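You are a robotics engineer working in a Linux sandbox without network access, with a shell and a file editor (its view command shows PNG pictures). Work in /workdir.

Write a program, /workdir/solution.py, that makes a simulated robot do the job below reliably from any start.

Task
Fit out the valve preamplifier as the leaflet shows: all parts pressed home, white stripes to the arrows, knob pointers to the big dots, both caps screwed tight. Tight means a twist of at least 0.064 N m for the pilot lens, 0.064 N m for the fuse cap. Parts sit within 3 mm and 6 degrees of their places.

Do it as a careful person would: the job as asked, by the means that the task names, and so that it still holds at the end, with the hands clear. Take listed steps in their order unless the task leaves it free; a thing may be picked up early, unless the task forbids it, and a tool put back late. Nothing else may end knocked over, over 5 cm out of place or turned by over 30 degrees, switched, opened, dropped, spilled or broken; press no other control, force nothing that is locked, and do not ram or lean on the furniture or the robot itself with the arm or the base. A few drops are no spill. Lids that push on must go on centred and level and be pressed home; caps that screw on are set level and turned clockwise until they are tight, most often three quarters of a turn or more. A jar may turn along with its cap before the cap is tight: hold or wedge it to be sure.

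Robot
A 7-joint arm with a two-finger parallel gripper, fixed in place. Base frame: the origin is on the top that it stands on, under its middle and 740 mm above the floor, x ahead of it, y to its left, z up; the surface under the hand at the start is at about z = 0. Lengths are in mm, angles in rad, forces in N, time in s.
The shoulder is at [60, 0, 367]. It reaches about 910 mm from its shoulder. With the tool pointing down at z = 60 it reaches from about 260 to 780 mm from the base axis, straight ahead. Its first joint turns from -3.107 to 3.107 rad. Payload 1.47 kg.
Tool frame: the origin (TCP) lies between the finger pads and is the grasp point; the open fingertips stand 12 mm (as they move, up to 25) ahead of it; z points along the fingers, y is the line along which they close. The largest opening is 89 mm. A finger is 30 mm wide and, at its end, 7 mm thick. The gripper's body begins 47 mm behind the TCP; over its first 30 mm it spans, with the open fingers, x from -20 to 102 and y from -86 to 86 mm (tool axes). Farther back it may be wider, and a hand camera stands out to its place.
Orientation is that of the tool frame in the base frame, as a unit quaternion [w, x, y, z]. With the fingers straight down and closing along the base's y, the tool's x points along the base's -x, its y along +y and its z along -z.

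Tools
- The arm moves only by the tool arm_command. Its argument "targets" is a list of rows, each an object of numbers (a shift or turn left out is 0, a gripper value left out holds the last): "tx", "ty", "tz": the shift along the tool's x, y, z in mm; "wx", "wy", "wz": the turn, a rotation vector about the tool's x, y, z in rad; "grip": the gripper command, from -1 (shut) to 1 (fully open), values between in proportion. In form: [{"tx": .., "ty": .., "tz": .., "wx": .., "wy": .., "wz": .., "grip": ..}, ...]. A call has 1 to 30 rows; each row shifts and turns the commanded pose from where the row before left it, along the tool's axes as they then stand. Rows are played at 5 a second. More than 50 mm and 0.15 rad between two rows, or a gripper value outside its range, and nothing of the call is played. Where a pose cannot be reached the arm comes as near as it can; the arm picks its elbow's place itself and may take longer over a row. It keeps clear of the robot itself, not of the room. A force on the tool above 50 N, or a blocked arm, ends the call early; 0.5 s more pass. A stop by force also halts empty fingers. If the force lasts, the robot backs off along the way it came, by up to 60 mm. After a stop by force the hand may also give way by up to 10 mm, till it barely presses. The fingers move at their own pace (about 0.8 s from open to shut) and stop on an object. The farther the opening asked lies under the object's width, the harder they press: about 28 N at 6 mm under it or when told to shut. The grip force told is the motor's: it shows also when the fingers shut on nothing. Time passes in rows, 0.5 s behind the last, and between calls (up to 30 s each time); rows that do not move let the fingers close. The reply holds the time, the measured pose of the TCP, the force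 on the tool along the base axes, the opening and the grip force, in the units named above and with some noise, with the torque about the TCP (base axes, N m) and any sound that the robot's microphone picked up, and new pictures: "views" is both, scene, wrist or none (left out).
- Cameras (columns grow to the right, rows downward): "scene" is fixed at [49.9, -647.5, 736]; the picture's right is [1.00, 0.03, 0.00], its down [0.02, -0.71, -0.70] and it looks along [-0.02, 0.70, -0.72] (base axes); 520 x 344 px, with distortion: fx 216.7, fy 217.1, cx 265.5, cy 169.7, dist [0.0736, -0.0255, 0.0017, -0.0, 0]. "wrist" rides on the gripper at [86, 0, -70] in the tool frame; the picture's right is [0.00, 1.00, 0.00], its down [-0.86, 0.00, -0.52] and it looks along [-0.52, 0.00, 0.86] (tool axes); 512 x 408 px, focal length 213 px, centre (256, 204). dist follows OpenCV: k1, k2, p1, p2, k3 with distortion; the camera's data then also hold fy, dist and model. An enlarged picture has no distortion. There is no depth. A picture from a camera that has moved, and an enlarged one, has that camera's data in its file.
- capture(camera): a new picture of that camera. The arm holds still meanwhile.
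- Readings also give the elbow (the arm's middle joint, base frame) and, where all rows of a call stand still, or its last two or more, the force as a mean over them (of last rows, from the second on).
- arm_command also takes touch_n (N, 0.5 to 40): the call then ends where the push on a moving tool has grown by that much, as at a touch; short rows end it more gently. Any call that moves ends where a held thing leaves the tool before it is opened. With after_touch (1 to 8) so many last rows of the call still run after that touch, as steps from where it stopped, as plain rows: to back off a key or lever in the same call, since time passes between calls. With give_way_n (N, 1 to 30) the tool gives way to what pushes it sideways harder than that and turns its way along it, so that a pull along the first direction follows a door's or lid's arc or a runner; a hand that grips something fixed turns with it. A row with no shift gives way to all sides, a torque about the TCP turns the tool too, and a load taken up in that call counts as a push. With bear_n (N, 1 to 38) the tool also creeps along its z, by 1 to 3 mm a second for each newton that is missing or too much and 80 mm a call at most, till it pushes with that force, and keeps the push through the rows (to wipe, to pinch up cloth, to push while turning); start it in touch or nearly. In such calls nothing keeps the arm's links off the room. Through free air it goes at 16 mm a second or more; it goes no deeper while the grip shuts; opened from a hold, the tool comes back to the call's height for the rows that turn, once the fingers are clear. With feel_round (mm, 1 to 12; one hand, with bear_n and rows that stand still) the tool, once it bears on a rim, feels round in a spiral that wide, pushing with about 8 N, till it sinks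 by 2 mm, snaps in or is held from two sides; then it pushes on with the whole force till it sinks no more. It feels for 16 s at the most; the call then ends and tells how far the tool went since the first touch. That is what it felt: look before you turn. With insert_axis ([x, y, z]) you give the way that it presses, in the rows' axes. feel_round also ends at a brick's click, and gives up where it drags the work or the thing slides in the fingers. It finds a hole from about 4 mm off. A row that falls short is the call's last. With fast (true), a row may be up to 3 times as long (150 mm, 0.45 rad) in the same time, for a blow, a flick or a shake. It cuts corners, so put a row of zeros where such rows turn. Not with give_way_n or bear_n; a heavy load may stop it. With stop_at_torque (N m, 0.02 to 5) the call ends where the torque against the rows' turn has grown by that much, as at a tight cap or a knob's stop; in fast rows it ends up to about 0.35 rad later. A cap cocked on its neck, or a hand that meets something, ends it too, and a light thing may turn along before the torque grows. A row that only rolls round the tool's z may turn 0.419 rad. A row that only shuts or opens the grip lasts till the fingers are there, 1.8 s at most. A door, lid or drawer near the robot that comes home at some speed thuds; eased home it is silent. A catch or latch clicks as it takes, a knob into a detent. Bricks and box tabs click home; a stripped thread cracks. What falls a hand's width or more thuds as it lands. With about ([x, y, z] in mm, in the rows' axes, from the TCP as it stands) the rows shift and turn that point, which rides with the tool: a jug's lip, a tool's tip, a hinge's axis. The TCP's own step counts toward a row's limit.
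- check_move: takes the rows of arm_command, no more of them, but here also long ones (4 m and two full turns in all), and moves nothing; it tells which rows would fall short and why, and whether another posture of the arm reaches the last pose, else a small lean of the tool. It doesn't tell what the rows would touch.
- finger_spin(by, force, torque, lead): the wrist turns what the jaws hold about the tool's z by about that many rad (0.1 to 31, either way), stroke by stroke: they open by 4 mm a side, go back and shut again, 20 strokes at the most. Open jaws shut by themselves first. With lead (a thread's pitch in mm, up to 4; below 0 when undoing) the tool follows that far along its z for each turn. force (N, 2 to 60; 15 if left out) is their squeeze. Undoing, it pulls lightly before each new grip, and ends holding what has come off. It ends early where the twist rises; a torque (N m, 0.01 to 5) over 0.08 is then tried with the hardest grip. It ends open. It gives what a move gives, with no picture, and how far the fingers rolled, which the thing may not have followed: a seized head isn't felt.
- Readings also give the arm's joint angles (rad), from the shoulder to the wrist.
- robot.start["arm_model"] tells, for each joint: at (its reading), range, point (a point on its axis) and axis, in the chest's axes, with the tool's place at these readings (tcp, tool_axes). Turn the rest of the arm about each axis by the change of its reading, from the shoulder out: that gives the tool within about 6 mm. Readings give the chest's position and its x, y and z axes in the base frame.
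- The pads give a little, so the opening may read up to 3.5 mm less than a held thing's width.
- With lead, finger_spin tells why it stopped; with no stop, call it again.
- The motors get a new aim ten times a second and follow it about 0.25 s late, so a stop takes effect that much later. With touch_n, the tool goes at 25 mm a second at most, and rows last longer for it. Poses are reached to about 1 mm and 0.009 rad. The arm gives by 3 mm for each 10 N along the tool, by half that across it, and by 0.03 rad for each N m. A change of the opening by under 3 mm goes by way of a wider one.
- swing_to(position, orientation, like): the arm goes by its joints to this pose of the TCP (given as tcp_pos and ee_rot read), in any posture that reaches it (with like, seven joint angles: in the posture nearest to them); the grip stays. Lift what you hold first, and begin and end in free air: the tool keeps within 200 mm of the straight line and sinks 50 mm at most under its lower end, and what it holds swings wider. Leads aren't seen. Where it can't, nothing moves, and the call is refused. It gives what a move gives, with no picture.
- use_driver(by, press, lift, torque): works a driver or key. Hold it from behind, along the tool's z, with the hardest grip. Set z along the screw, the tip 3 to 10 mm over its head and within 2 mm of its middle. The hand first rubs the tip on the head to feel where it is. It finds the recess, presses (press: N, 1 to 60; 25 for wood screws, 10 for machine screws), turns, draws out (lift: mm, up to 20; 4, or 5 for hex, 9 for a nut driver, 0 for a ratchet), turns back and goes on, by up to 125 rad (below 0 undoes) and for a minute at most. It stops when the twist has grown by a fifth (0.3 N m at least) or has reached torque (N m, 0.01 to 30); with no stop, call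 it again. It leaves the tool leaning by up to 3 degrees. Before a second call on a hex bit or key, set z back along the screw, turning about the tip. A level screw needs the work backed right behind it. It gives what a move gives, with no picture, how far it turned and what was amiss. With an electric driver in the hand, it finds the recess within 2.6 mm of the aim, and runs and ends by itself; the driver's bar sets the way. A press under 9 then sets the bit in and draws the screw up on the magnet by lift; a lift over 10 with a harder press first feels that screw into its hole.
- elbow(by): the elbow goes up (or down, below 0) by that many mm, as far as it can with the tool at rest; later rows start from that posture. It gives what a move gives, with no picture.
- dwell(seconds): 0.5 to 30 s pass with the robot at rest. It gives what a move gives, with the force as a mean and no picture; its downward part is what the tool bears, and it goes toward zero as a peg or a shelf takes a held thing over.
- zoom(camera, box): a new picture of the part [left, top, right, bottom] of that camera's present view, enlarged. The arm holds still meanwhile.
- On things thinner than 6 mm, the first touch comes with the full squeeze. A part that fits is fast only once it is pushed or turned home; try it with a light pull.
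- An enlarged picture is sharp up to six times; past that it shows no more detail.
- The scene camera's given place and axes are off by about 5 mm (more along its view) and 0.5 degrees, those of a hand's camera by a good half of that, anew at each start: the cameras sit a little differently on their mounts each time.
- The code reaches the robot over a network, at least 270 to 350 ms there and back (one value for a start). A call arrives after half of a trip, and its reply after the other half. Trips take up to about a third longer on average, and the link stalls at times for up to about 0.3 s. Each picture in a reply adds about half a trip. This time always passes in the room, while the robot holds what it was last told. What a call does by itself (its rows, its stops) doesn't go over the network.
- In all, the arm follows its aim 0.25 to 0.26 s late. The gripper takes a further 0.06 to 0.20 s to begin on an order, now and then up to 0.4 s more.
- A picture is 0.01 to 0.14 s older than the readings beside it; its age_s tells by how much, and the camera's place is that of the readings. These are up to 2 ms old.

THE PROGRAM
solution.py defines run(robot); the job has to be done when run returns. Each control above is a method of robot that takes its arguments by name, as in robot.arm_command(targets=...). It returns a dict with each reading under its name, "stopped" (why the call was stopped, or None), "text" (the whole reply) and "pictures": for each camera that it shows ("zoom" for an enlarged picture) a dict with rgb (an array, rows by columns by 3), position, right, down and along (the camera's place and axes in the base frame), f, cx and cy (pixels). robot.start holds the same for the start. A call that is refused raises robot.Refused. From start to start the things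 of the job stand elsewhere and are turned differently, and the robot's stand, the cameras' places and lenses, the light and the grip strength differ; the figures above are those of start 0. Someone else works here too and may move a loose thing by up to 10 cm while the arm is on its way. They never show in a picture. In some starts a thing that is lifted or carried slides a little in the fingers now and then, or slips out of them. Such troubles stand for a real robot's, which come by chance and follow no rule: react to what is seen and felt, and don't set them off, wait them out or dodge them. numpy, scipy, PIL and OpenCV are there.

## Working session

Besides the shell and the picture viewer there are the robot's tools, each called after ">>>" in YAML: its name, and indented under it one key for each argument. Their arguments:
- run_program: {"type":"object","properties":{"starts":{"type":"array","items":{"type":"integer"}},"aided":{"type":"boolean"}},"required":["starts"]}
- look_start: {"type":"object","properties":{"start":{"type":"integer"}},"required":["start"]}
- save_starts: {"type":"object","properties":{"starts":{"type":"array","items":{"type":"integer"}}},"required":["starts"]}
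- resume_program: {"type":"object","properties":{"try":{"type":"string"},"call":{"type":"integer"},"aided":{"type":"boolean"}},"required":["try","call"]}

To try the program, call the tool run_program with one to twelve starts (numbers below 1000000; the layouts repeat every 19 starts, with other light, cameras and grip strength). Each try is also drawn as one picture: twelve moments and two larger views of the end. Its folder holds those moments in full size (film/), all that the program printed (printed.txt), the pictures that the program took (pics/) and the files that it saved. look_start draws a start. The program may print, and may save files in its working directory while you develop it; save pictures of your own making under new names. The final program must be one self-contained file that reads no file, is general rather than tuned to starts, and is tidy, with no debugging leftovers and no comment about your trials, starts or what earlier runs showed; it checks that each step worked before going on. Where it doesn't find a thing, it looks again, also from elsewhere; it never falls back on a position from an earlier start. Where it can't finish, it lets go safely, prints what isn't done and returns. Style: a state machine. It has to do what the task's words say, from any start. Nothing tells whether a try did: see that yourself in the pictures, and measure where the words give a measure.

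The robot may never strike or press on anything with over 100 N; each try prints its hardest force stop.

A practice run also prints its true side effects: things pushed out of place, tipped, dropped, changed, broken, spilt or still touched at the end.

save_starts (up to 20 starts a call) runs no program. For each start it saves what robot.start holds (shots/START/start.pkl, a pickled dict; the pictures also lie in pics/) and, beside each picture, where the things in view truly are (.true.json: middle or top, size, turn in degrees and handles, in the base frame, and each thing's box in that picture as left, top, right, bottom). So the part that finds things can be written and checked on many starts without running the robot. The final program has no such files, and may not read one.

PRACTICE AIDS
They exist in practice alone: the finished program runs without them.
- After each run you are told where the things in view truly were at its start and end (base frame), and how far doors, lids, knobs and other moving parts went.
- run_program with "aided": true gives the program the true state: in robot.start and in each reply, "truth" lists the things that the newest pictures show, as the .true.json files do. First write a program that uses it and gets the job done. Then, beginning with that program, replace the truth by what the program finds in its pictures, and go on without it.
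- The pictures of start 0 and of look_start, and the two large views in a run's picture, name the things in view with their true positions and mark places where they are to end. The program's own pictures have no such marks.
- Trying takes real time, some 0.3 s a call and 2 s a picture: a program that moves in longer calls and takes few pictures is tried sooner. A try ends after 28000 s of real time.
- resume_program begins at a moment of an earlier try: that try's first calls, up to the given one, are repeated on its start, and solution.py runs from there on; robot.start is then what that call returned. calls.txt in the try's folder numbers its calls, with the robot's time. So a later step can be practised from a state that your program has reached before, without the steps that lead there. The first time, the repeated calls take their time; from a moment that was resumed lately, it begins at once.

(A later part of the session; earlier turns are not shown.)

```bash
cd /workdir; cat src/00_head.py src/10_arm.py src/15_solids.py
```

```text
"""Fits out the valve preamplifier in the order of its leaflet.

Lengths are in mm, angles in rad, forces in N; places are in the base frame
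unless a name says otherwise.
"""
from collections import Counter
from copy import copy
from dataclasses import dataclass, replace
from enum import Enum, auto
from functools import cached_property, lru_cache
from itertools import islice, product

import cv2
import numpy as np
from scipy import ndimage
from scipy.spatial.transform import Rotation

cv2.setNumThreads(1)

# ------------------------------------------------------------------ geometry

X, Y, Z = np.eye(3)
DEG = np.pi / 180
SIDES = np.arange(36) * 10 * DEG


def vec(*values):
    return np.array(values, float)


def norm(v):
    return np.linalg.norm(v, axis=-1)


def unit(v):
    return v / np.maximum(norm(v), 1e-9)[..., None]


def dot(a, b):
    return np.sum(a * b, -1)


def square_to(way, v):
    """What is left of v without its part along this unit vector."""
    return v - way * dot(v, way)[..., None]


def wrap(angle):
    return (angle + np.pi) % (2 * np.pi) - np.pi


def turn(rotvec):
    return Rotation.from_rotvec(np.reshape(rotvec, (-1, 3))).as_matrix().reshape(np.shape(rotvec) + (3,))


def rotvec_of(matrix):
    return Rotation.from_matrix(matrix).as_rotvec()


def heading_of(v):
    return np.arctan2(v[..., 1], v[..., 0])


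def level(heading):
    """The level unit vector with this heading."""
    return np.stack([np.cos(heading), np.sin(heading), 0 * heading], -1)


def angle_between(a, b):
    return np.arccos(np.clip(dot(unit(a), unit(b)), -1, 1))


def axes_from(z, x):
    """Axes whose z is given and whose x is as near as can be to the one given."""
    z = unit(z)
    x = square_to(z, x)
    x = unit(x if norm(x) > 1e-6 else np.cross(z, Y if abs(z[1]) < 0.9 else X))
    return np.column_stack([x, np.cross(z, x), z])


class Pose:
    """A place p and axes R."""

    def __init__(self, p=(0, 0, 0), R=None):
        self.p = np.array(p, float)
        self.R = np.eye(3) if R is None else np.array(R, float)

    def __matmul__(self, other):
        return Pose(self.p + self.R @ other.p, self.R @ other.R)

    def inverse(self):
        return Pose(-self.R.T @ self.p, self.R.T)

    def out(self, points):
        return np.asarray(points) @ self.R.T + self.p

    def into(self, points):
        return (np.asarray(points) - self.p) @ self.R

    def shifted(self, by):
        return Pose(self.p + by, self.R)

    def nudged(self, step):
        """Shifted by step[:3] and turned in place by the rotation vector step[3:]."""
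        return Pose(self.p + step[:3], turn(step[3:]) @ self.R)

    def blend(self, other, share):
        return self.nudged(share * np.r_[other.p - self.p, rotvec_of(other.R @ self.R.T)])

    def gap(self, other):
        return norm(other.p - self.p), norm(rotvec_of(other.R @ self.R.T))


def upright(p, heading=0.0):
    return Pose(p, turn(Z * heading))


def unlike(choices, poses_of):
    """These choices without those whose poses are nearly those of an earlier one."""
    kept = []
    for choice in choices:
        poses = poses_of(choice)
        if not any(all(norm(a.p - b.p) < 40 and np.sum(a.R * b.R) > 2.95 for a, b in zip(poses, earlier)) for earlier in kept):
            kept.append(poses)
            yield choice


# ----------------------------------------------------------------------- arm

SHOULDER = vec(60, 0, 367)
UPPER_ARM, FOREARM = 297.7, 351.2
FULL_OPENING = 88.8
LENS_PLACE = vec(86, 0, -70)
LENS_AXES = np.array([[0, 1, 0], [-0.8564, 0, -0.5164], [-0.5164, 0, 0.8564]]).T
STRAIGHT_DOWN = np.diag([-1.0, 1, -1])


def bearing(p):
    return heading_of(p - SHOULDER)


def stretch(p):
    return norm((p - SHOULDER)[..., :2])


def wrist_axes(side, roll, lean):
    """Tool axes from a bearing, and a roll and a lean counted from it. At roll 0 the camera looks outward."""
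    return turn(np.multiply.outer(side, Z)) @ turn(lean) @ turn(np.multiply.outer(roll, Z)) @ STRAIGHT_DOWN


def wrist_parts(p, R):
    """The roll and the lean of these tool axes at this place."""
    axes = turn(np.multiply.outer(-bearing(p), Z)) @ R
    lean = unit(np.cross(-Z, axes[..., 2])) * angle_between(-Z, axes[..., 2])[..., None]
    return heading_of(-(turn(-lean) @ axes)[..., 0]) % (2 * np.pi), lean


def joint_room(p, R):
    """The room left to stretch the arm and to fold it, from its base, and to roll, lean and bend its wrist; 1 is ample."""
    tool, back = R[..., 2], -R[..., 0]
    flange = p - 247 * tool - SHOULDER
    offset = outward = unit(square_to(tool, level(heading_of(flange))))
    for _ in range(3):
        wrist = flange - 76 * offset
        span = norm(wrist) + 1e-6
        drop = np.arccos(np.clip((span ** 2 + FOREARM ** 2 - UPPER_ARM ** 2) / (2 * span * FOREARM), -1, 1))
        pitch = np.arcsin(wrist[..., 2] / span) - drop - 12.7 * DEG
        forearm = np.cos(pitch)[..., None] * level(heading_of(wrist)) + np.sin(pitch)[..., None] * Z
        bend = dot(forearm, outward)
        offset = unit(square_to(tool, forearm) + outward * np.maximum(0.5 - bend, 0)[..., None])
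    roll, lean = wrist_parts(p, R)
    roll = roll + wrap(np.arctan2(dot(np.cross(back, offset), tool), dot(back, offset)) - roll)
    folded = 135 + 500 * np.clip(0.1 - bend, 0, 0.32)
    return np.stack([(UPPER_ARM + FOREARM - 3 - span) / 50, (span - folded) / 50, (norm(flange[..., :2]) - 170) / 50,
                     (np.pi - np.abs(roll - np.pi) - 0.35) / 0.6, (1.25 - norm(lean)) / 0.9, np.maximum(bend + 0.6, 0.3)])


def strain(p, R):
    """How awkward these poses are for the arm: from 0, to infinite where it cannot take them."""
    room = joint_room(p, R)
    return np.where(room.min(0) > 0, np.sum((1 - np.minimum(room, 1)) ** 2, 0), np.inf)


def arc(start, goal):
    """Poses along a swing round the base on which the wrist keeps off its end stop."""
    def spread(pose):
        roll, lean = wrist_parts(pose.p, pose.R)
        return np.r_[stretch(pose.p), bearing(pose.p), pose.p[2], roll, lean]

    first, last = spread(start), spread(goal)
    change = np.abs(last - first)
    way = np.hypot(norm(change[[0, 2]]), change[1] * max(first[0], last[0]))
    count = int(max(way / 46, (abs(last[1] + last[3] - first[1] - first[3]) + norm(change[4:])) / 0.14)) + 1
    return [Pose(SHOULDER * vec(1, 1, 0) + radius * level(side) + z * Z, wrist_axes(side, roll, lean))
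            for radius, side, z, roll, *lean in np.linspace(first, last, count + 1)[1:]]


class Arm:
    """Moves the tool. Every move is counted from the measured pose, so that errors do not add up."""

    def __init__(self, robot):
        self.robot = robot
        self.reply = robot.start
        self.news = ""

    @property
    def pose(self):
        w, x, y, z = self.reply["ee_rot"]
        return Pose(self.reply["tcp_pos"], Rotation.from_quat([x, y, z, w]).as_matrix())

    @property
    def force(self):
        return np.array(self.reply["ft_force"], float)

    @property
    def width(self):
        return float(self.reply["width"])

    def call(self, control, **arguments):
        self.reply = getattr(self.robot, control)(**arguments)
        self.news += self.reply["text"]
        return not self.reply["stopped"] and "out of reach" not in self.reply["text"]

    def rows(self, poses, step=48.0, roll=0.148):
        """The rows that lead in straight legs through these poses."""
        rows, at = [], self.pose
        for goal in poses:
            shift, angle = at.gap(goal)
            count = max(int(np.ceil(max(shift / step, angle / roll))), 1)
            for here in [at.blend(goal, (k + 1) / count) for k in range(count)]:
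                move = at.inverse() @ here
                rows.append(dict(zip(("tx", "ty", "tz", "wx", "wy", "wz"), map(float, np.r_[move.p, rotvec_of(move.R)]))))
                at = here
        return rows

    def follow(self, poses, step=48.0, opening=None, **options):
        """Goes through these poses; tells whether nothing stopped it."""
        rows = self.rows(poses, step)
        if opening is not None:
            rows[0].update(self.grip_row(opening))
        return all(self.call("arm_command", targets=rows[first:first + 30], **options) for first in range(0, len(rows), 30))

    def shift(self, by, step=48.0, **options):
        return self.follow([self.pose.shifted(by)], step, **options)

    def close_in(self, goal, way, stations, step=8.0, **options):
        """Nears a pose from along this way, halting at these distances to put its course right."""
        return all(self.follow([goal.shifted(way * distance)], step, **options) for distance in stations)

    def trim(self, goal, **options):
        """Takes out what the joints' friction has left of a miss across the upright."""
        for _ in range(5):
            print("", (self.pose.p - goal.p)[:2].round(1), end="")  # DEBUG
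            if norm((self.pose.p - goal.p)[:2]) > 0.4 and not self.follow([goal], **options):
                return False
        return True

    def ease_off(self):
        """Takes back the push that the arm's springiness holds."""
        if norm(self.force) > 3:
            self.shift(self.force * vec(0.15, 0.15, 0.25))

    @staticmethod
    def grip_row(opening):
        return {"grip": float(np.clip(2 * opening / FULL_OPENING - 1, -1, 1))}

    def grip(self, opening):
        self.call("arm_command", targets=[self.grip_row(opening)])

    def can_follow(self, *legs):
        """Asks the robot whether it can go through these lists of poses, one after the other."""
        some = [leg[k] for leg in legs for k in np.unique(np.linspace(len(leg) - 1, 0, 28 // len(legs)).round().astype(int))]
        try:
            return "every row is in reach" in self.robot.check_move(targets=self.rows(some, 4000.0, 3.2))["text"]
        except self.robot.Refused:
            return len(legs) > 1 and self.can_follow(*legs[:-1])


# -------------------------------------------------------------------- solids

class Box:
    def __init__(self, low, high, pose=Pose()):
        self.half = np.abs(np.subtract(high, low)) / 2
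        self.pose = pose @ Pose(np.add(low, high) / 2)
        self.bound = norm(self.half)

    def distance(self, points):
        over = np.abs(self.pose.into(points)) - self.half
        return norm(np.maximum(over, 0)) + np.minimum(over.max(-1), 0)

    def entry(self, eye, rays):
        """How many times its length each ray from the eye goes before it enters; infinite where it misses."""
        start, ways = self.pose.into(eye), np.moveaxis(rays @ self.pose.R, -1, 0) + 1e-9
        return first_inside([((-half - at) / way, (half - at) / way) for half, at, way in zip(self.half, start, ways)])

    def skin(self, spacing):
        """Points all over its faces."""
        lines = [np.linspace(-h, h, int(np.ceil(2 * h / spacing)) + 1) for h in self.half]
        grid = np.stack(np.meshgrid(*lines), -1).reshape(-1, 3)
        return self.pose.out(grid[np.any(np.abs(grid) > self.half - 1e-6, -1)])


class Cylinder:
    def __init__(self, radius, low, high, pose=Pose()):
        self.radius, self.half = radius, (high - low) / 2
        self.pose = pose @ Pose(Z * (low + high) / 2)
        self.bound = np.hypot(radius, self.half)

    def distance(self, points):
        local = self.pose.into(points)
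        out, up = np.hypot(local[..., 0], local[..., 1]) - self.radius, np.abs(local[..., 2]) - self.half
        return np.hypot(np.maximum(out, 0), np.maximum(up, 0)) + np.minimum(np.maximum(out, up), 0)

    def entry(self, eye, rays):
        (x, y, z), (dx, dy, dz) = self.pose.into(eye), np.moveaxis(rays @ self.pose.R, -1, 0) + 1e-9
        flat = dx * dx + dy * dy
        nearest = -(x * dx + y * dy) / flat
        half = np.sqrt(np.maximum(nearest ** 2 - (x * x + y * y - (self.radius - 0.3) ** 2) / flat, 0))
        return first_inside([(nearest - half, nearest + half), ((-self.half - z) / dz, (self.half - z) / dz)])

    def skin(self, spacing):
        around = level(np.linspace(0, 2 * np.pi, int(2 * np.pi * self.radius / spacing) + 4, endpoint=False))
        heights = np.linspace(-self.half, self.half, int(2 * self.half / spacing) + 2)
        return self.pose.out((self.radius * around + heights[:, None, None] * Z).reshape(-1, 3))


def first_inside(spans):
    first = np.max([np.minimum(*span) for span in spans], 0)
    return np.where((first > 0) & (first < np.min([np.maximum(*span) for span in spans], 0)), first, np.inf)


def first_entry(eye, rays, solids):
    return np.min([solid.entry(eye, rays) for solid in solids] + [np.full(rays.shape[:-1], np.inf)], 0)


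def hidden(points, eye, solids):
    return first_entry(eye, points - eye, solids) < 0.996


def fingertip(opening):
    """How far the fingertips stand ahead of the TCP."""
    return np.sqrt(55 ** 2 - (opening / 2 - 9) ** 2) - 29.9


def finger_solids(opening):
    tip, gap = fingertip(opening), opening / 2
    pieces = [(16, 0, 7, 0, 39), (8, 7, 14, 8, 45), (14, 0, 18, 39, 56), (12, 0, 32, 52, 70), (7, 15, 48, 61, 92)]
    return [Box((-wide, side * (gap + inner), tip - back), (wide, side * (gap + outer), tip - front))
            for wide, inner, outer, front, back in pieces for side in (-1, 1)]


PALM = Box((-26, -50, -80), (26, 50, -44))
CAMERA_BODY = Box((-15, -15, -15), (15, 15, 15), Pose((90, 0, -78), LENS_AXES))
HAND_BODY = [PALM, CAMERA_BODY, Box((-36, -53, -150), (36, 53, -80)), Box((-59, -20, -120), (-33, 20, -75)),
             Box((34, -8, -126), (80, 8, -84)), Cylinder(58, -300, -150)]


@lru_cache(None)
def hand_points(*openings):
    """Points all over the hand, with the fingers at each of these openings."""
    fingers = [solid.skin(8 if k < 4 else 15) for opening in openings for k, solid in enumerate(finger_solids(opening))]
    return np.concatenate(fingers + [solid.skin(15 if solid.bound < 70 else 26) for solid in HAND_BODY])


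class Relief:
    """How high things stand on a square of the bench, with several margins round them and up to headroom above."""

    def __init__(self, solids, middle, half, cell, margins, headroom=np.inf):
        self.corner, self.cell, self.margins = np.float32([middle[0] - half, middle[1] - half]), cell, margins
        self.count = int(2 * half / cell)
        heights = np.zeros((self.count, self.count), np.float32)
        for skin in sorted((solid.skin(999 if isinstance(solid, Box) else 8) for solid in solids), key=lambda skin: skin[:, 2].max()):
            corners = np.round(16 * ((skin[:, :2] - self.corner) / cell - 0.5)).astype(np.int32)
            cv2.fillConvexPoly(heights, cv2.convexHull(corners), float(skin[:, 2].max()), shift=4)
        discs = [cv2.getStructuringElement(cv2.MORPH_ELLIPSE, (2 * int(margin / cell) + 1,) * 2) for margin in margins]
        self.layers = [(cv2.dilate(heights, disc) + min(margin, headroom)).ravel() for disc, margin in zip(discs, margins)]

    def cells(self, x, y):
        column, row = (np.clip((along - corner) / self.cell, 0, self.count - 1).astype(np.int32) for along, corner in zip((x, y), self.corner))
        return row * self.count + column

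    def height(self, points):
        return self.layers[0][self.cells(points[..., 0], points[..., 1])]

    def clearance(self, points, p, R):
        """For each pose, the widest margin that all these points of the tool keep; 0 where they keep none."""
        found = np.zeros(len(p))
        for some in np.array_split(np.arange(len(p)), len(p) // 200 + 1):
            x, y, z = (np.float32(R[some]) @ np.float32(points.T) + np.float32(p[some, :, None])).transpose(1, 0, 2)
            cells = self.cells(x, y)
            for layer, margin in zip(self.layers, self.margins):
                found[some[np.all(z > layer[cells], 1)]] = margin
        return found
```

```bash
cd /workdir; cat src/30_parts.py src/35_finding.py
```

```text
# --------------------------------------------------------------------- parts

class Shape:
    """A body of revolution round z, with its foot at z = 0.

    outline lists (radius, height) from foot to top, creases the sharp rings, paints the stretches of
    surface (from, to, paint). waists are where the fingers may hold it (radius, from, to); mark is the
    course of its white line (from, to, width); core is what blocks the view where the outline is glass.
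    """

    def __init__(self, outline, creases, paints, waists, mark=None, core=None):
        self.outline = np.array(outline, float)
        self.creases, self.paints, self.waists, self.mark = creases, paints, waists, mark
        self.radius, self.height = self.outline.max(0)
        self.has_pins = outline[0][1] > 0
        radii, heights = np.array(core or outline, float).T
        self.core = heights + 1e-4 * np.arange(len(heights)), radii
        self.stencils = {}

    def skin(self):
        """Points all over it."""
        outline = np.r_[[(0, 0), (9.7, 1), (9.7, 13.5)], self.outline[1:]] if self.has_pins else self.outline
        rings = np.concatenate([np.linspace(a, b, int(norm(b - a) / 4) + 2) for a, b in zip(outline, outline[1:])])
        return (rings[:, :1, None] * level(np.arange(12) * np.pi / 6) + rings[:, 1:, None] * Z).reshape(-1, 3)

    def visible(self, points, eye):
        path = points[:, None] + np.geomspace(0.7, 110, 24)[:, None] * unit(eye - points)[:, None]
        return np.all(norm(path[..., :2]) > np.interp(path[..., 2], *self.core, left=0, right=0) - 0.35, 1)

    def edges(self, eye, spacing=1.6):
        """Points and tangents of the edges that show from this place."""
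        off, side = norm(eye[:2]) + 1e-6, heading_of(eye)
        starts, ends = self.outline[:-1], self.outline[1:]
        normals = unit(ends - starts)[:, ::-1] * vec(1, -1)
        found = []

        def facing(normal, radius, height, angles):
            return normal[0] * (off * np.cos(angles) - radius) + normal[1] * (eye[2] - height) > 0

        def ring(radius, height, keep=None):
            angles = np.linspace(-np.pi, np.pi, int(2 * np.pi * radius / spacing) + 4, endpoint=False)
            angles = side + (angles if keep is None else angles[keep(angles)])
            found.append(np.c_[radius * level(angles) + height * Z, level(angles + np.pi / 2)])

        for (radius, height), end, normal in zip(starts, ends, normals):
            cosine = (radius * normal[0] - normal[1] * (eye[2] - height)) / (normal[0] * off + 1e-9)
            if abs(cosine) < 1:
                count = int(norm(end - (radius, height)) / spacing * off / norm(eye - height * Z)) + 1
                line = (radius, height) + np.outer((np.arange(count) + 0.5) / count, end - (radius, height))
                for way in level(side + np.arccos(cosine) * vec(-1, 1)):
                    tangent = -normal[1] * way + normal[0] * Z
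                    found.append(np.c_[np.outer(line[:, 0], way) + np.outer(line[:, 1], Z), np.tile(tangent, (count, 1))])
        for (radius, height), below, above in zip(starts[1:], normals, normals[1:]):
            if (radius, height) not in self.creases:
                ring(radius, height, lambda a: facing(below, radius, height, a) != facing(above, radius, height, a))
        for radius, height in self.creases:
            ring(radius, height)
        found = np.concatenate(found)
        found = found[self.visible(found[:, :3], eye)]
        return found[:, :3], found[:, 3:]

    def patches(self, eye, count):
        """For each paint, points on it that face this place; none where it does not show."""
        shares, angles = (np.arange(160) * 0.618) % 1, np.linspace(0, 2 * np.pi, 160)
        found = []
        for start, end, _ in self.paints:
            way = np.subtract(end, start)
            radius, height = (start + np.outer(0.15 + 0.7 * shares, way)).T
            points = radius[:, None] * level(angles) + height[:, None] * Z
            normals = unit(way[1] * level(angles) - way[0] * Z)
            points = points[(np.sum(normals * unit(eye - points), 1) > 0.3) & self.visible(points, eye)]
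            found.append(points[np.linspace(0, len(points) - 1, count).astype(int)] if len(points) > 12 else None)
        return found

    def halo(self, eye, count):
        """Points that show a little outside its outline."""
        rings = np.concatenate([circle(0, 0, height, radius + 0.1)[:, :3] for radius, height in self.outline])
        frame = Pose(Z * self.height / 2, axes_from(eye - Z * self.height / 2, Z))
        local, distance = frame.into(rings), norm(eye - frame.p)
        flat = local * (distance / (distance - local[:, 2:])) * vec(1, 1, 0)
        ways = level(np.linspace(0, 2 * np.pi, count, endpoint=False))
        return frame.out(flat[np.argmax(ways @ flat.T, 1)] + 5 * ways)

    def stencil(self, slant, distance, count):
        """Edges, halo and paints in fixed numbers, as seen from this angle to the axis; and which paints show."""
        key = slant, distance, count
        if key not in self.stencils:
            eye = self.height / 2 * Z + distance * vec(np.sin(slant), 0, np.cos(slant))
            points, tangents = self.edges(eye)
            some = np.linspace(0, len(points) - 1, count).astype(int)
            patches = self.patches(eye, count // 6)
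            shown = [k for k, patch in enumerate(patches) if patch is not None]
            points = np.concatenate([points[some] + 0.3 * tangents[some], points[some], self.halo(eye, count // 6)]
                                    + [patches[k] for k in shown])
            self.stencils[key] = np.c_[points, np.ones(len(points))].T.astype(np.float32), shown
        return self.stencils[key]


def valve(base, glass, micas, colour):
    foot, top = [(0, 13.5), (base, 13.5), (base, 34)], glass[-1][1]
    straight = [height for radius, height in glass if radius == max(glass)[0]]
    return Shape(foot + glass, foot[1:] + [(11.3, height) for height in micas],
                 [((base, 13.5), (base, 34), colour), ((11, micas[0]), (11, micas[1]), "smoke"), ((11.3, top - 8), (2, top - 2), "smoke")],
                 [(max(glass)[0], *straight), (base, 13.5, 34)], ((base, 15), (base, 32.5), 4.2), foot + [(11, 34), (11, top - 8), (0, top - 2)])


def transformer(colour):
    return Shape([(0, 13.5), (16, 13.5), (16, 25), (17.4, 25), (17.4, 68.8), (16.2, 70), (0, 70)],
                 [(16, 13.5), (17.4, 25), (17, 69.6)],
                 [((17.4, 25), (17.4, 69), colour), ((16, 70), (0, 70), colour), ((16, 13.5), (16, 25), "black")],
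                 [(17.4, 25, 68)], ((17.4, 28), (17.4, 66), 4.2))


def knob(colour, top):
    return Shape([(0, 0), (14.4, 0), (14.4, 1.2), (11, 2.8), (10.6, 19.5), (9.8, 20.3), (0, 20.3)],
                 [(14.4, 1.2), (10.2, 20)],
                 [((14.4, 1.3), (11, 2.9), colour), ((11, 3), (10.6, 19.5), colour), ((9.8, 20.3), (0, 20.3), top)],
                 [(11, 4, 19.5)], ((9.2, 20.3), (3.5, 20.3), 2.0))


SHAPES = {
    "power valve": valve(16, [(15, 34), (18.4, 41), (18.4, 93), (13.5, 102), (7, 105.3), (0, 106)], (41.5, 90), "ebony"),
    "rectifier": valve(15.8, [(14, 34), (14, 83), (12.2, 88), (7, 92), (0, 93)], (41, 77), "red"),
    "pre valve": valve(15.8, [(14, 34), (14, 67), (12.2, 72), (7, 76), (0, 77)], (40.6, 61), "brown"),
    "shield": Shape([(0, 0), (19.7, 0), (19.7, 84.5), (17.7, 86.3), (0, 86.3)], [(19.7, 0), (17.7, 86.3), (7.9, 86.3)],
                    [((19.7, 0), (19.7, 84), "mirror"), ((17.7, 86.3), (7.9, 86.3), "steel"), ((7.9, 86.3), (0, 86.3), "smoke")],
                    [(19.7, 20, 84)]),
    "input transformer": transformer("green"),
    "output transformer": transformer("blue"),
    "black knob": knob("black", "gloss"),
    "red knob": knob("red", "pink"),
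    "bulb": Shape([(0, 0), (4.5, 0), (4.5, 13.5), (5.5, 19), (5.5, 23), (3.6, 26.8), (0, 28)], [(4.5, 0), (4.5, 13.5)],
                  [((4.5, 0), (4.5, 13.5), "brass"), ((5.3, 24), (1.5, 28.4), "cream")], [(5.5, 18, 24)]),
    "fuse": Shape([(0, 0), (3, 0), (3, 32), (0, 32)], [(3, 0), (3, 26), (3, 32)],
                  [((3, 12), (3, 32), "mirror"), ((3, 32), (0, 32), "cream")], [(3, 14, 32)]),
    "lens": Shape([(0, 0), (12.6, 0), (12.6, 17.5), (12.2, 17.5), (12.2, 24), (10, 28.3), (5.5, 31.2), (0, 32)],
                  [(12.6, 0), (12.4, 17.5)],
                  [((12.6, 0), (12.6, 17), "mirror"), ((12.2, 18), (12.2, 24), "red"), ((11, 27.8), (3, 32.8), "red")], [(12.4, 2, 24)]),
    "fuse cap": Shape([(0, 0), (11.6, 0), (11.6, 22.8), (10.4, 24), (0, 24)], [(11.6, 0), (10.4, 24)],
                      [((11.6, 0), (11.6, 22), "black"), ((10.4, 24), (0, 24), "gloss")], [(11.5, 2, 23)]),
}


# ------------------------------------------------------------- finding parts

TINT_LOW, TINT_STEP, TINT_COUNT = vec(-1.2, -1.5, -2.8), vec(0.025, 0.025, 0.2), (140, 110, 22)


@lru_cache(None)
def paint_table():
    """For each tint: how like each paint it is, and last, how like the bench or the blocks."""
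    tints = np.float32(TINT_LOW + TINT_STEP * np.indices(TINT_COUNT).reshape(3, -1, 1).transpose(1, 2, 0))
    strange = strangeness(tints)
    layers = [likeness(tints, paint) * (1 if paint == "mirror" else strange) for paint in PAINTS]
    return np.array([(127 * layer[:, 0]).astype(np.int8) for layer in layers + [np.maximum(1 - strange, likeness(tints, "wood"))]])


class Clues:
    """A picture's edges and tints, in a form against which many guesses are scored quickly."""

    def __init__(self, picture, screens):
        self.picture = picture
        columns, rows = np.meshgrid(*(np.linspace(0, size - 1, int(size) // 3) for size in picture.size))
        depths = first_entry(picture.camera.p, np.stack([columns, rows, 1 + 0 * rows], -1) @ np.linalg.inv(picture.matrix).T, screens)
        depths = cv2.resize(np.minimum(depths + 4, 9999).astype(np.int16), picture.size.astype(int), interpolation=cv2.INTER_NEAREST)
        free, steps = picture.free(), np.round((picture.tints() - TINT_LOW) / TINT_STEP).astype(np.int32)
        self.tints = np.ravel_multi_index(cv2.split(steps), TINT_COUNT, "clip").astype(np.int32).ravel()
        self.cosine, self.sine = ((127 * layer).astype(np.int8).ravel() for layer in cv2.split(picture.edges(1.7)))
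        self.depths = (depths * free).astype(np.int16).ravel()

    def foreign(self):
        """Near 1 where the picture shows neither the bench nor a block."""
        return 1 - paint_table()[-1][self.tints].reshape(self.picture.rgb.shape[:2]) / np.float32(127)

    def tally(self, shape, feet, axes, count, totals):
        """Adds for each guess how well its edges, its halo and each of its paints agree, and how much of each shows."""
        picture, camera, middles = self.picture, self.picture.camera, feet + axes * shape.height / 2
        chosen = np.flatnonzero(picture.inside(picture.project(middles), -10))
        if not len(chosen):
            return
        sights = camera.p - middles[chosen]
        views = 100 * np.round(angle_between(sights, axes[chosen]) / 0.12) + np.round(np.log(norm(sights)) / 0.5)
        lens = np.array([[1, 0, 0.5], [0, 1, 0.5], [0, 0, 1]]) @ picture.matrix
        across = unit(np.cross(axes[chosen], sights))
        frames = np.float32(np.stack([np.cross(across, axes[chosen]), across, axes[chosen], feet[chosen] - camera.p]) @ lens.T)
        width, height = picture.size.astype(np.int32)
        for view in np.unique(views):
            stencil, shown = shape.stencil(0.12 * (view // 100), np.exp(0.5 * (view % 100)), count)
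            layers = np.repeat([-1] + [list(PAINTS).index(shape.paints[k][2]) for k in shown], count // 6)
            starts = np.r_[0, count + np.arange(len(shown) + 1) * (count // 6)]
            sizes, group = np.diff(starts, append=count + len(layers)), np.flatnonzero(views == view)
            for some in np.array_split(group, len(group) // 1500 + 1):
                u, v, depth = frames[:, some].T @ stencil
                u, v = u / depth, v / depth
                du, dv = u[:, :count] - u[:, count:2 * count], v[:, :count] - v[:, count:2 * count]
                index = np.clip(v[:, count:], 0, height - 1).astype(np.int32) * width + np.clip(u[:, count:], 0, width - 1).astype(np.int32)
                rim, seen = index[:, :count], np.float32(depth[:, count:] < self.depths[index])
                agree = (self.cosine[rim] * (dv * dv - du * du) - self.sine[rim] * (2 * du * dv)) / (du * du + dv * dv + 1e-9)
                values = np.c_[agree, paint_table()[layers, self.tints[index[:, count:]]]] * seen / 127
                sums = np.add.reduceat(np.stack([values, seen], 1), starts, 2) / sizes
                totals[np.ix_(chosen[some], (0, 1), [0, 1] + [k + 2 for k in shown])] += sums * sums[:, 1:, :1]


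def agreements(shape, feet, axes, clues, count=36):
    totals = np.zeros((len(feet), 2, 2 + len(shape.paints)), np.float32)
    for one in clues:
        one.tally(shape, feet, axes, count, totals)
    return np.maximum(totals[:, 0], 0) / (totals[:, 1] + 1e-3), totals[:, 1] / (totals[:, 1] + 0.25)


def merits(shape, feet, axes, clues, count=36):
    """How well the pictures bear out these guesses, from 0 to 1."""
    values, seen = agreements(shape, feet, axes, clues, count)
    paints = np.exp((np.sum(seen[:, 2:] * np.log(values[:, 2:] + 0.03), 1) - 0.2) / (seen[:, 2:].sum(1) + 0.1))
    return seen[:, 0] * values[:, 0] * (0.6 + 0.4 * values[:, 1]) * paints ** 0.5


@dataclass(eq=False)
class Part:
    """A part; where it has a stripe or a pointer and that was seen, its x axis points to it."""
    kind: str
    pose: Pose
    merit: float = 0.0
    marked: bool = False
    sure: bool = False
    fallen: bool = False
    moves: int = 0

    @property
    def shape(self):
        return SHAPES[self.kind]

    @property
    def axis(self):
        return self.pose.R[:, 2]

    @property
    def middle(self):
        return self.pose.out(Z * self.shape.height / 2)

    @property
    def stands(self):
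        return self.axis[2] > 0.99

    @property
    def solid(self):
        return Cylinder(self.shape.radius, 0, self.shape.height, self.pose)

    def enters(self, other):
        spine = self.pose.out(np.outer(np.linspace(*self.shape.outline[[0, -1], 1] + vec(3, -3), 9), Z))
        return np.sort(other.solid.distance(spine))[1] < 0.3 * self.shape.radius

    def clashes(self, other):
        return norm(self.pose.p - other.pose.p) < 220 and (self.enters(other) or other.enters(self))


def polish(part, clues, steps):
    """Moves a guess uphill. One that does not stand may also lean and rise."""
    shape, middle, axis = part.shape, part.middle, part.axis
    sways = [0.0] if abs(axis[2]) > 0.999 else [-1.0, 0, 1]
    moves = np.array(list(product([-1.0, 0, 1], [-1.0, 0, 1], sways, sways, sways)))
    for step in steps:
        axes = unit(axis + moves[:, 3:] @ axes_from(axis, Z)[:, :2].T * 2 * step / shape.height)
        middles = middle + step * moves[:, :3]
        scores = merits(shape, middles - axes * shape.height / 2, axes, clues, 72)
        middle, axis = middles[scores.argmax()], axes[scores.argmax()]
    return Part(part.kind, Pose(middle - axis * shape.height / 2, axes_from(axis, X)), scores.max())


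def best_guesses(kind, lots, clues, count):
    """The best of many lots of feet and axes, each at a place of its own."""
    shape, hopeful = SHAPES[kind], []
    for feet, axes in lots:
        scores = merits(shape, feet, axes, clues)
        hopeful.append([column[scores > 0.03] for column in (feet, axes, scores)])
    feet, axes, scores = map(np.concatenate, zip(*hopeful))
    middles, found = feet + axes * shape.height / 2, []
    while len(found) < count and scores.any():
        best = scores.argmax()
        found.append(polish(Part(kind, Pose(feet[best], axes_from(axes[best], X))), clues, (1.5, 1.5, 0.75)))
        scores[(norm(middles - middles[best]) < 0.8 * shape.radius + 6) & (axes @ axes[best] > 0.5)] = 0
    return found


def refine(part, pictures, screens, reaches=(2.5, 1.5, 0.8, 0.5)):
    """Fits a part to close pictures; gives it anew, and the share of its edges that were met."""
    slack = vec(4, 4, 0.3, 0.003, 0.003, 0) if abs(part.axis[2]) > 0.999 else vec(4, 4, 3, 0.1, 0.1, 0.1)
    pose, share = fit(part.shape.edges, part.pose, pictures, slack, reaches, screens)
    return replace(part, pose=pose), share


def mark_evidence(part, picture, screens, angles):
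    """For each angle round a part: how much a picture shows a white line there, and how well it could."""
    start, end, width = part.shape.mark
    radius, height = np.linspace(start, end, 12).T
    ways = level(angles[:, None, None] + np.outer(width / radius, (-0.85, -0.25, 0, 0.25, 0.85)))
    points = part.pose.out(radius[:, None, None] * ways + height[:, None, None] * Z)
    across, up = unit(np.subtract(end, start))
    normals, eye = (up * level(angles) - across * Z) @ part.pose.R.T, picture.camera.p
    pixels = picture.project(points)
    white = pick(picture.tones(max(0.1 * width * picture.scale(part.middle), 0.5)).min(-1), pixels)
    shown = (pick(picture.free(), pixels).min(-1) > 0.99) & ~hidden(points[:, :, 2], eye, screens)
    contrast = np.where(shown, white[..., 1:4].min(-1) - np.maximum(white[..., 0], white[..., 4]), np.nan)
    contrast = np.take_along_axis(np.sort(contrast, 1), (0.3 * shown.sum(1)).astype(int)[:, None], 1)[:, 0]
    facing = np.sum(normals * unit(eye - points[:, 6, 2]), -1)
    dazzled = np.clip((5.55 - np.median(white[..., [0, 4]], (1, 2))) / 0.4, 0.1, 1)
    return np.nan_to_num(contrast), np.clip((facing - 0.2) / 0.4, 0, 1) * (shown.mean(1) > 0.6) * dazzled


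def find_mark(part, pictures, screens):
    """The angle round a part's axis of its stripe or pointer, and how clearly that shows."""
    angles = np.arange(360) * DEG
    contrasts, weights = np.array([mark_evidence(part, picture, screens, angles) for picture in pictures]).transpose(1, 0, 2)
    score = np.sum(weights * np.sqrt(np.clip(contrasts, 0, 1)), 0) / (weights.sum(0) + 0.3)
    score = ndimage.uniform_filter1d(score, 3, mode="wrap")
    near = (score.argmax() + np.arange(-12, 13)) % 360
    return np.angle(np.sum(np.maximum(score[near] - 0.4 * score.max(), 0) * np.exp(1j * angles[near]))), score.max()
```

```bash
cd /workdir; cat src/45_workplace.py src/50_grips.py
```

```text
# ----------------------------------------------------------------- workplace

@dataclass(eq=False)
class Seat:
    """A place for a part. Its foot first meets something at the height rim, and ends at the height home.

    Where the fingers cannot follow it that far, they let go so many mm short and press it from above.
    """
    name: str
    kind: str
    place: tuple
    rim: float
    home: float
    facing: float = None
    screwed: bool = False
    short: float = 0.0

    @property
    def snaps(self):
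        return not self.screwed and not self.short

    def part(self, chassis):
        """Its part as it is to sit, on a chassis with this pose."""
        return Part(self.kind, chassis @ upright((*self.place, self.home), self.facing or 0.0))


TO_ARROW, TO_BIG_DOT = -np.pi / 2, np.pi / 2


def socket(name, kind, index):
    return Seat(name, kind, SOCKETS[index], SOCKET_TOP, 56.0, TO_ARROW)


STEPS = [
    [socket("left power valve", "power valve", 0), socket("right power valve", "power valve", 1), socket("rectifier", "rectifier", 2)],
    [socket(f"{side} pre valve", "pre valve", 4 + k) for k, side in enumerate(("left", "middle", "right"))],
    [Seat(f"{side} shield", "shield", SOCKETS[4 + k], 133.0, 54.3) for k, side in enumerate(("left", "middle", "right"))],
    [socket("input transformer", "input transformer", 3), socket("output transformer", "output transformer", 7)],
    [Seat(f"{name} knob", f"{colour} knob", place, 70.0, 56.2, TO_BIG_DOT)
     for name, colour, place in zip(("gain", "bass", "treble", "level"), ("black", "red", "red", "black"), SHAFTS)],
    [Seat("bulb", "bulb", LAMP, 69.0, 54.5), Seat("fuse", "fuse", FUSE_HOLDER, 75.0, 54.0, short=8.0)],
    [Seat("pilot lens", "lens", LAMP, 82.0, 62.3, screwed=True), Seat("fuse cap", "fuse cap", FUSE_HOLDER, 86.0, 69.9, screwed=True)],
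]
SEATS = [seat for step in STEPS for seat in step]
RACK_DEPTH = RACK_TOP - 13.5


class Workplace:
    """What is known of the bench and of the things on it."""

    def __init__(self):
        self.chassis = self.rack = self.stand = self.leaflet = self.chart = self.bare = self.bench = None
        self.guesses, self.fitted, self.in_hand = [], [], None

    def fitted_part(self, seat):
        return seat.part(self.chassis.pose)

    def fitted_solids(self, chassis):
        return [seat.part(chassis).solid for seat in self.fitted]

    def missing(self, kind):
        return sum(seat.kind == kind and seat not in self.fitted for seat in SEATS) - (kind == self.in_hand)

    def loose(self):
        """The likeliest guesses that agree with one another and with the number of parts."""
        chosen = []
        for part in sorted(self.guesses, key=lambda part: (part.sure, part.merit), reverse=True):
            if sum(other.kind == part.kind for other in chosen) < self.missing(part.kind) and \
                    not any(map(part.clashes, chosen)):
                chosen.append(part)
        return chosen

    def forget(self, part):
        """Drops a guess and its rivals."""
        self.guesses = [other for other in self.guesses if not other.clashes(part)]

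    def note(self, part):
        """Puts a part that was seen from close by, or put down, in the place of its rivals."""
        self.forget(part)
        self.guesses.append(part)

    def unfitted(self, guesses):
        return [guess for guess in guesses if not any(guess.clashes(self.fitted_part(seat)) for seat in self.fitted)]

    def furniture(self):
        fixtures = [solid for fixture in (self.chassis, self.rack, self.stand) if fixture for solid in fixture.solids]
        return ROBOT_SOLIDS + fixtures + (leaflet_solids(self.leaflet) if self.leaflet else [])

    def solids(self, without=()):
        if not self.chassis:
            return ROBOT_SOLIDS
        return self.furniture() + self.fitted_solids(self.chassis.pose) + [part.solid for part in self.loose() if part not in without]

    def screens(self, part):
        """What may stand between the camera and a part."""
        return [solid for solid in self.solids([part]) if solid.distance(part.middle) > 0.0]

    def take_stock(self, pictures):
        """Finds the furniture round the chassis, and the bare bench."""
        chart, screens = Chart(self.chassis.pose.p, 720, 4.0), self.chassis.solids[:2]
        self.chart, self.bare = chart, chart.mean(pictures, lambda picture: 1 - strangeness(picture.tints()), 0)
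        self.bench = ndimage.binary_closing(ndimage.binary_opening(self.bare > 0.6, iterations=2), np.ones((3, 3)), 30)
        from_chassis = screens[0].distance(chart.points)
        self.rack = find_block(RACK_MARKS, pictures, chart, from_chassis > 50, screens)
        from_rack = self.rack.solids[0].distance(chart.points) if self.rack else np.inf
        self.stand = find_block(STAND_MARKS, pictures, chart, (from_chassis > 10) & (from_rack > 10), screens)
        self.leaflet = find_leaflet(pictures, chart, self.bare, (from_chassis > 40) & (from_rack > 20))

    def holes(self, kind):
        """Where the foot of such a part is when it stands in one of the blocks."""
        if SHAPES[kind].has_pins and self.rack:
            return self.rack.pose.out([(*place, RACK_DEPTH) for place in RACK_HOLES])
        return self.stand.pose.out([(26, 0, 0), (-26, 0, 0)]) if kind == "fuse" and self.stand else np.zeros((0, 3))

    def search(self, pictures, kinds, middle, radius, fallen=False, count=5):
        """Guesses for these kinds of part within a circle. One that has fallen may rest anywhere, any way up."""
        chart, screens = Chart(middle, radius + 60, 3.0), [solid for solid in self.furniture() if solid.bound > 50]
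        pictures = [picture.reduced(middle, 1.3) if radius < 100 else picture for picture in pictures]
        clues = {picture: Clues(picture, screens) for picture in pictures}
        filled = lru_cache(None)(lambda z: chart.mean(pictures, lambda picture: clues[picture].foreign(), z))
        ground = Relief(self.furniture(), middle, radius + 60, 3.0, (0,))
        places = chart.points[norm((chart.points - middle)[..., :2]) < radius]
        places = places[(ground.height(places) < (115 if fallen else 21)) & (stretch(places) < 900)]
        places = places[(self.chart.at(self.bench, places) > 0.5) | (ground.height(places) > 0)]
        found, lots = [], np.array_split(places, len(places) // 6000 + 1)
        for kind in kinds:
            shape, holes = SHAPES[kind], self.holes(kind)
            holes = holes[norm((holes - middle)[:, :2]) < radius]
            found += best_guesses(kind, [(holes, np.tile(Z, (len(holes), 1)))], clues.values(), count)
            for axes in [[Z]] * (fallen or kind != "fuse") + [[-Z]] * fallen + [level(SIDES)] * (fallen or shape.has_pins):
                rests = (resting(shape, lot, np.array(axes), ground, lambda points, z: chart.at(filled(z), points)) for lot in lots)
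                found += best_guesses(kind, rests, clues.values(), count)
        return self.unfitted(found)


def resting(shape, places, ways, ground, filled):
    """Feet and axes of a part that rests at these places, its axis these ways, where the pictures show something."""
    axes, middles = np.repeat(ways, len(places), 0), np.tile(places, (len(ways), 1))
    floors = np.max([ground.height(middles + end * shape.height * axes) for end in (-0.25, 0, 0.25)], 0)
    rise = shape.radius if abs(ways[0, 2]) < 0.5 else shape.height / 2
    feet, raised = middles + np.outer(floors + rise, Z) - axes * shape.height / 2, floors > RACK_TOP
    for start, end, paint in shape.paints:
        if paint != "mirror":
            along = (start[1] + end[1]) / 2
            kept = raised | (filled(feet + axes * along, 10 * round((rise + ways[0, 2] * (along - shape.height / 2)) / 10)) > 0.4)
            feet, axes, raised = feet[kept], axes[kept], raised[kept]
    return feet, axes


# ------------------------------------------------------------ choosing a grip

MARGINS, MARGIN_COSTS = (2, 4, 8, 14), (1.0, 0.35, 0.1, 0.0)
TAKE_GAPS, RELEASE_GAP = (7.0, 3.5), 3.5


@dataclass
class Grips:
    """Ways to hold a part at one width: the tool's places p and axes R in the part's frame, and how poor each hold is."""
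    width: float
    p: np.ndarray
    R: np.ndarray
    cost: np.ndarray

    def some(self, which):
        return Grips(self.width, self.p[which], self.R[which], self.cost[which])

    def around(self, pose, sides):
        """The tool's places and axes for each grip from each of these sides of a part."""
        axes = pose.R @ turn(np.outer(sides, Z))
        return pose.p + np.einsum("sij,gj->gsi", axes, self.p), axes @ self.R[:, None]


def contact_length(waist, tool):
    """Over how many mm the pads lie on this waist; their rims count less."""
    radius, low, high = waist
    x, _, z = tool.into(np.outer(np.arange(low + 0.5, high), Z)).T
    depth = fingertip(2 * radius) - z
    return np.sum(np.clip(np.min([16 - np.abs(x), depth, 39 - depth], 0) / 5, 0, 1))


@lru_cache(None)
def grips_of(shape, waist):
    radius, low, high = waist
    skin, heights, found = shape.skin(), np.linspace(low, high, min(int((high - low) / 2), 6) + 1), {}
    for slant, height, depth in product(np.arange(-135, 136, 15) * DEG, heights, (-10, -6, -3, 0, 3, 6, 10, 15)):
        axes = turn(Y * slant) @ STRAIGHT_DOWN
        tool = Pose(Z * height - axes[:, 2] * (fingertip(2 * radius) - depth), axes)
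        contact, points = contact_length(waist, tool), tool.into(skin)
        wide = points[np.abs(points[:, 1]) > radius + 0.5]
        if contact > 3 and min(solid.distance(points).min() for solid in HAND_BODY) > 4 and \
                all(np.all(solid.distance(wide) > 2) for solid in finger_solids(2 * radius)):
            found[(slant, *np.round(tool.p / 2))] = tool.p, tool.R, contact, abs(slant)
    p, R, contacts, slants = map(np.array, zip(*found.values()))
    loose = np.maximum(1 - contacts / min(26, contacts[slants == slants.min()].max()), 0)
    return Grips(2 * radius, p, R, 3 * loose ** 2 + 0.5 * slants + 0.3 * shape.waists.index(waist))


def way_out(R):
    """The steepest way along which the open pads slide off what is between them."""
    return unit(square_to(R[..., 1], Z))


def crampedness(room):
    return np.where(room > 0, np.interp(room, MARGINS, MARGIN_COSTS), np.inf)


def sides_of(pose):
    """Angles round a part, of which one points straight up if it lies."""
    return SIDES + heading_of(pose.R[2])


def cheapest(costs, count):
    """The flat indices of the lowest finite costs."""
    return np.argsort(costs, None)[:min(np.isfinite(costs).sum(), count)]


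@dataclass
class Target:
    """Where a part is to be put: its pose at the end, and how much higher its foot first meets something."""
    pose: Pose
    depth: float = 0.0
    cost: float = 0.0
    seat: Seat = None

    @property
    def keyed(self):
        return self.seat is not None and self.seat.facing is not None

    @property
    def screwed(self):
        return self.seat is not None and self.seat.screwed


@dataclass
class Plan:
    """The tool's poses for taking and putting a part, the part's pose in the end, its width, and the gap with which the fingers come."""
    take: Pose
    put: Pose
    goal: Pose
    width: float
    gap: float
    target: Target
    cost: float


def best_first(plans):
    return list(islice(unlike(sorted(plans, key=lambda plan: plan.cost), lambda plan: [plan.take, plan.put]), 8))


class Planner:
    """Chooses how to hold a part, and where to put it down if it cannot go to its seat in one move."""

    def __init__(self, place, part, without=()):
        self.place, self.part, self.solids = place, part, place.solids([part, *without])

    def relief(self, pose):
        return Relief(self.solids, pose.p, 380, 1.0, MARGINS, 1.5)

    def costs(self, grips, pose, sides, gap):
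        """How awkward and how cramped each grip is from each side; infinite where it cannot be taken."""
        (p, R), relief = grips.around(pose, sides), self.relief(pose)
        costs, hand = strain(p, R), hand_points(round(grips.width), round(grips.width + 2 * gap))
        for points, out, weight in ((hand[::9], 0, 0.01), (hand, 0, 0.7), (hand, 30, 0.3)):
            left = np.isfinite(costs)
            costs[left] += weight * crampedness(relief.clearance(points, p[left] + out * way_out(R[left]), R[left]))
        return costs

    def put_costs(self, grips, target, sides):
        costs = self.costs(grips, target.pose, sides, RELEASE_GAP) + target.cost
        if target.screwed:
            relief, hand, spun = self.relief(target.pose), hand_points(round(grips.width + 9)), wrist_axes(0.0, SIDES, 0 * Z)
            for k, (p, R) in enumerate(zip(grips.p, grips.R)):
                costs[k] += crampedness(R[2, 2] < -0.997 and relief.clearance(hand, np.tile(target.pose.out(p - 4 * Z), (36, 1)), spun).min())
        return costs

    def onward(self, grips, takes, gaps, sides, targets):
        """The best plans that begin with these grips, given what it costs to take each from each side."""
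        found = []
        for target in targets:
            put_sides = sides if target.keyed else sides_of(target.pose)
            puts = self.put_costs(grips, target, put_sides)
            ends = np.indices(takes.shape)[1] if target.keyed else np.repeat(puts.argmin(1)[:, None], len(sides), 1)
            costs = takes + np.take_along_axis(puts, ends, 1)
            for k, side in zip(*np.unravel_index(cheapest(costs, 60), costs.shape)):
                take, put = (pose @ upright(0 * Z, angle) @ Pose(grips.p[k], grips.R[k])
                             for pose, angle in ((self.part.pose, sides[side]), (target.pose, put_sides[ends[k, side]])))
                found.append(Plan(take, put, put @ take.inverse() @ self.part.pose, grips.width, gaps[k, side], target, costs[k, side]))
        return found

    @cached_property
    def takes(self):
        """For each waist, the grips that can be taken best, with their costs and gaps from each side."""
        found = []
        for waist in self.part.shape.waists:
            grips = grips_of(self.part.shape, waist)
            costs = np.array([self.costs(grips, self.part.pose, sides_of(self.part.pose), gap) + 0.4 * k for k, gap in enumerate(TAKE_GAPS)])
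            gaps, costs = np.take(TAKE_GAPS, costs.argmin(0)), costs.min(0) + grips.cost[:, None]
            best = cheapest(costs.min(1), 150)
            found += [(grips.some(best), costs[best], gaps[best])] * (len(best) > 0)
        return found

    def plans(self, targets):
        """Plans for moving the part to one of these targets, the best first."""
        return best_first(plan for takes in self.takes for plan in self.onward(*takes, sides_of(self.part.pose), targets))

    def plans_as_held(self, tool, width, targets):
        """The same for a part that the tool, at this pose, already holds."""
        grip, nothing = self.part.pose.inverse() @ tool, np.zeros((1, 1))
        return best_first(self.onward(Grips(width, grip.p[None], grip.R[None], nothing[0]), nothing, nothing, nothing[0], targets))

    def free_spots(self, count):
        """Places on the bare bench with much room round them, in easy reach and not far from the part."""
        chart = self.place.chart
        points = chart.points[::3, ::3].reshape(-1, 3)
        inland = chart.at(ndimage.distance_transform_edt(self.place.bench) * chart.cell, points)
        points = points[(inland > 90) & (np.abs(stretch(points) - 480) < 170) & (np.abs(bearing(points)) < 2)]
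        room = np.min([solid.distance(points + Z * 10) for solid in self.solids], 0)
        worth = np.minimum(room, 130) - 0.15 * np.abs(stretch(points) - 500) - 0.04 * norm(points - self.part.middle)
        spots = []
        for k in np.argsort(-worth):
            if len(spots) < count and room[k] > 45 and all(norm(points[k] - spot) > 90 for spot in spots):
                spots.append(points[k])
        return spots

    def standing_targets(self):
        """Free holes of the blocks and free spots on the bench."""
        holes = [hole for hole in self.place.holes(self.part.kind) if all(solid.distance(hole + Z * 38) > 22 for solid in self.solids)]
        targets = [Target(upright(hole), 13.5, 1.2) for hole in sorted(holes, key=lambda hole: abs(stretch(hole) - 520))[:4]]
        return targets + [Target(upright(spot), cost=2.0 if targets else 1.2) for spot in self.free_spots(2)]

    def lying_targets(self):
        """Ways to lay the part on the bench from which it can be stood up well."""
        shape = self.part.shape
        return [Target(Pose(spot + Z * shape.radius - axis * shape.height / 2, axes_from(axis, Z)), cost=2.4)
                for spot in self.free_spots(2) for axis in level(bearing(spot) + vec(-90, -60, 60, 90) * DEG)]


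def seat_target(place, seat):
    return Target(place.fitted_part(seat).pose.shifted(Z * seat.short), seat.rim - seat.home - seat.short, seat=seat)
```

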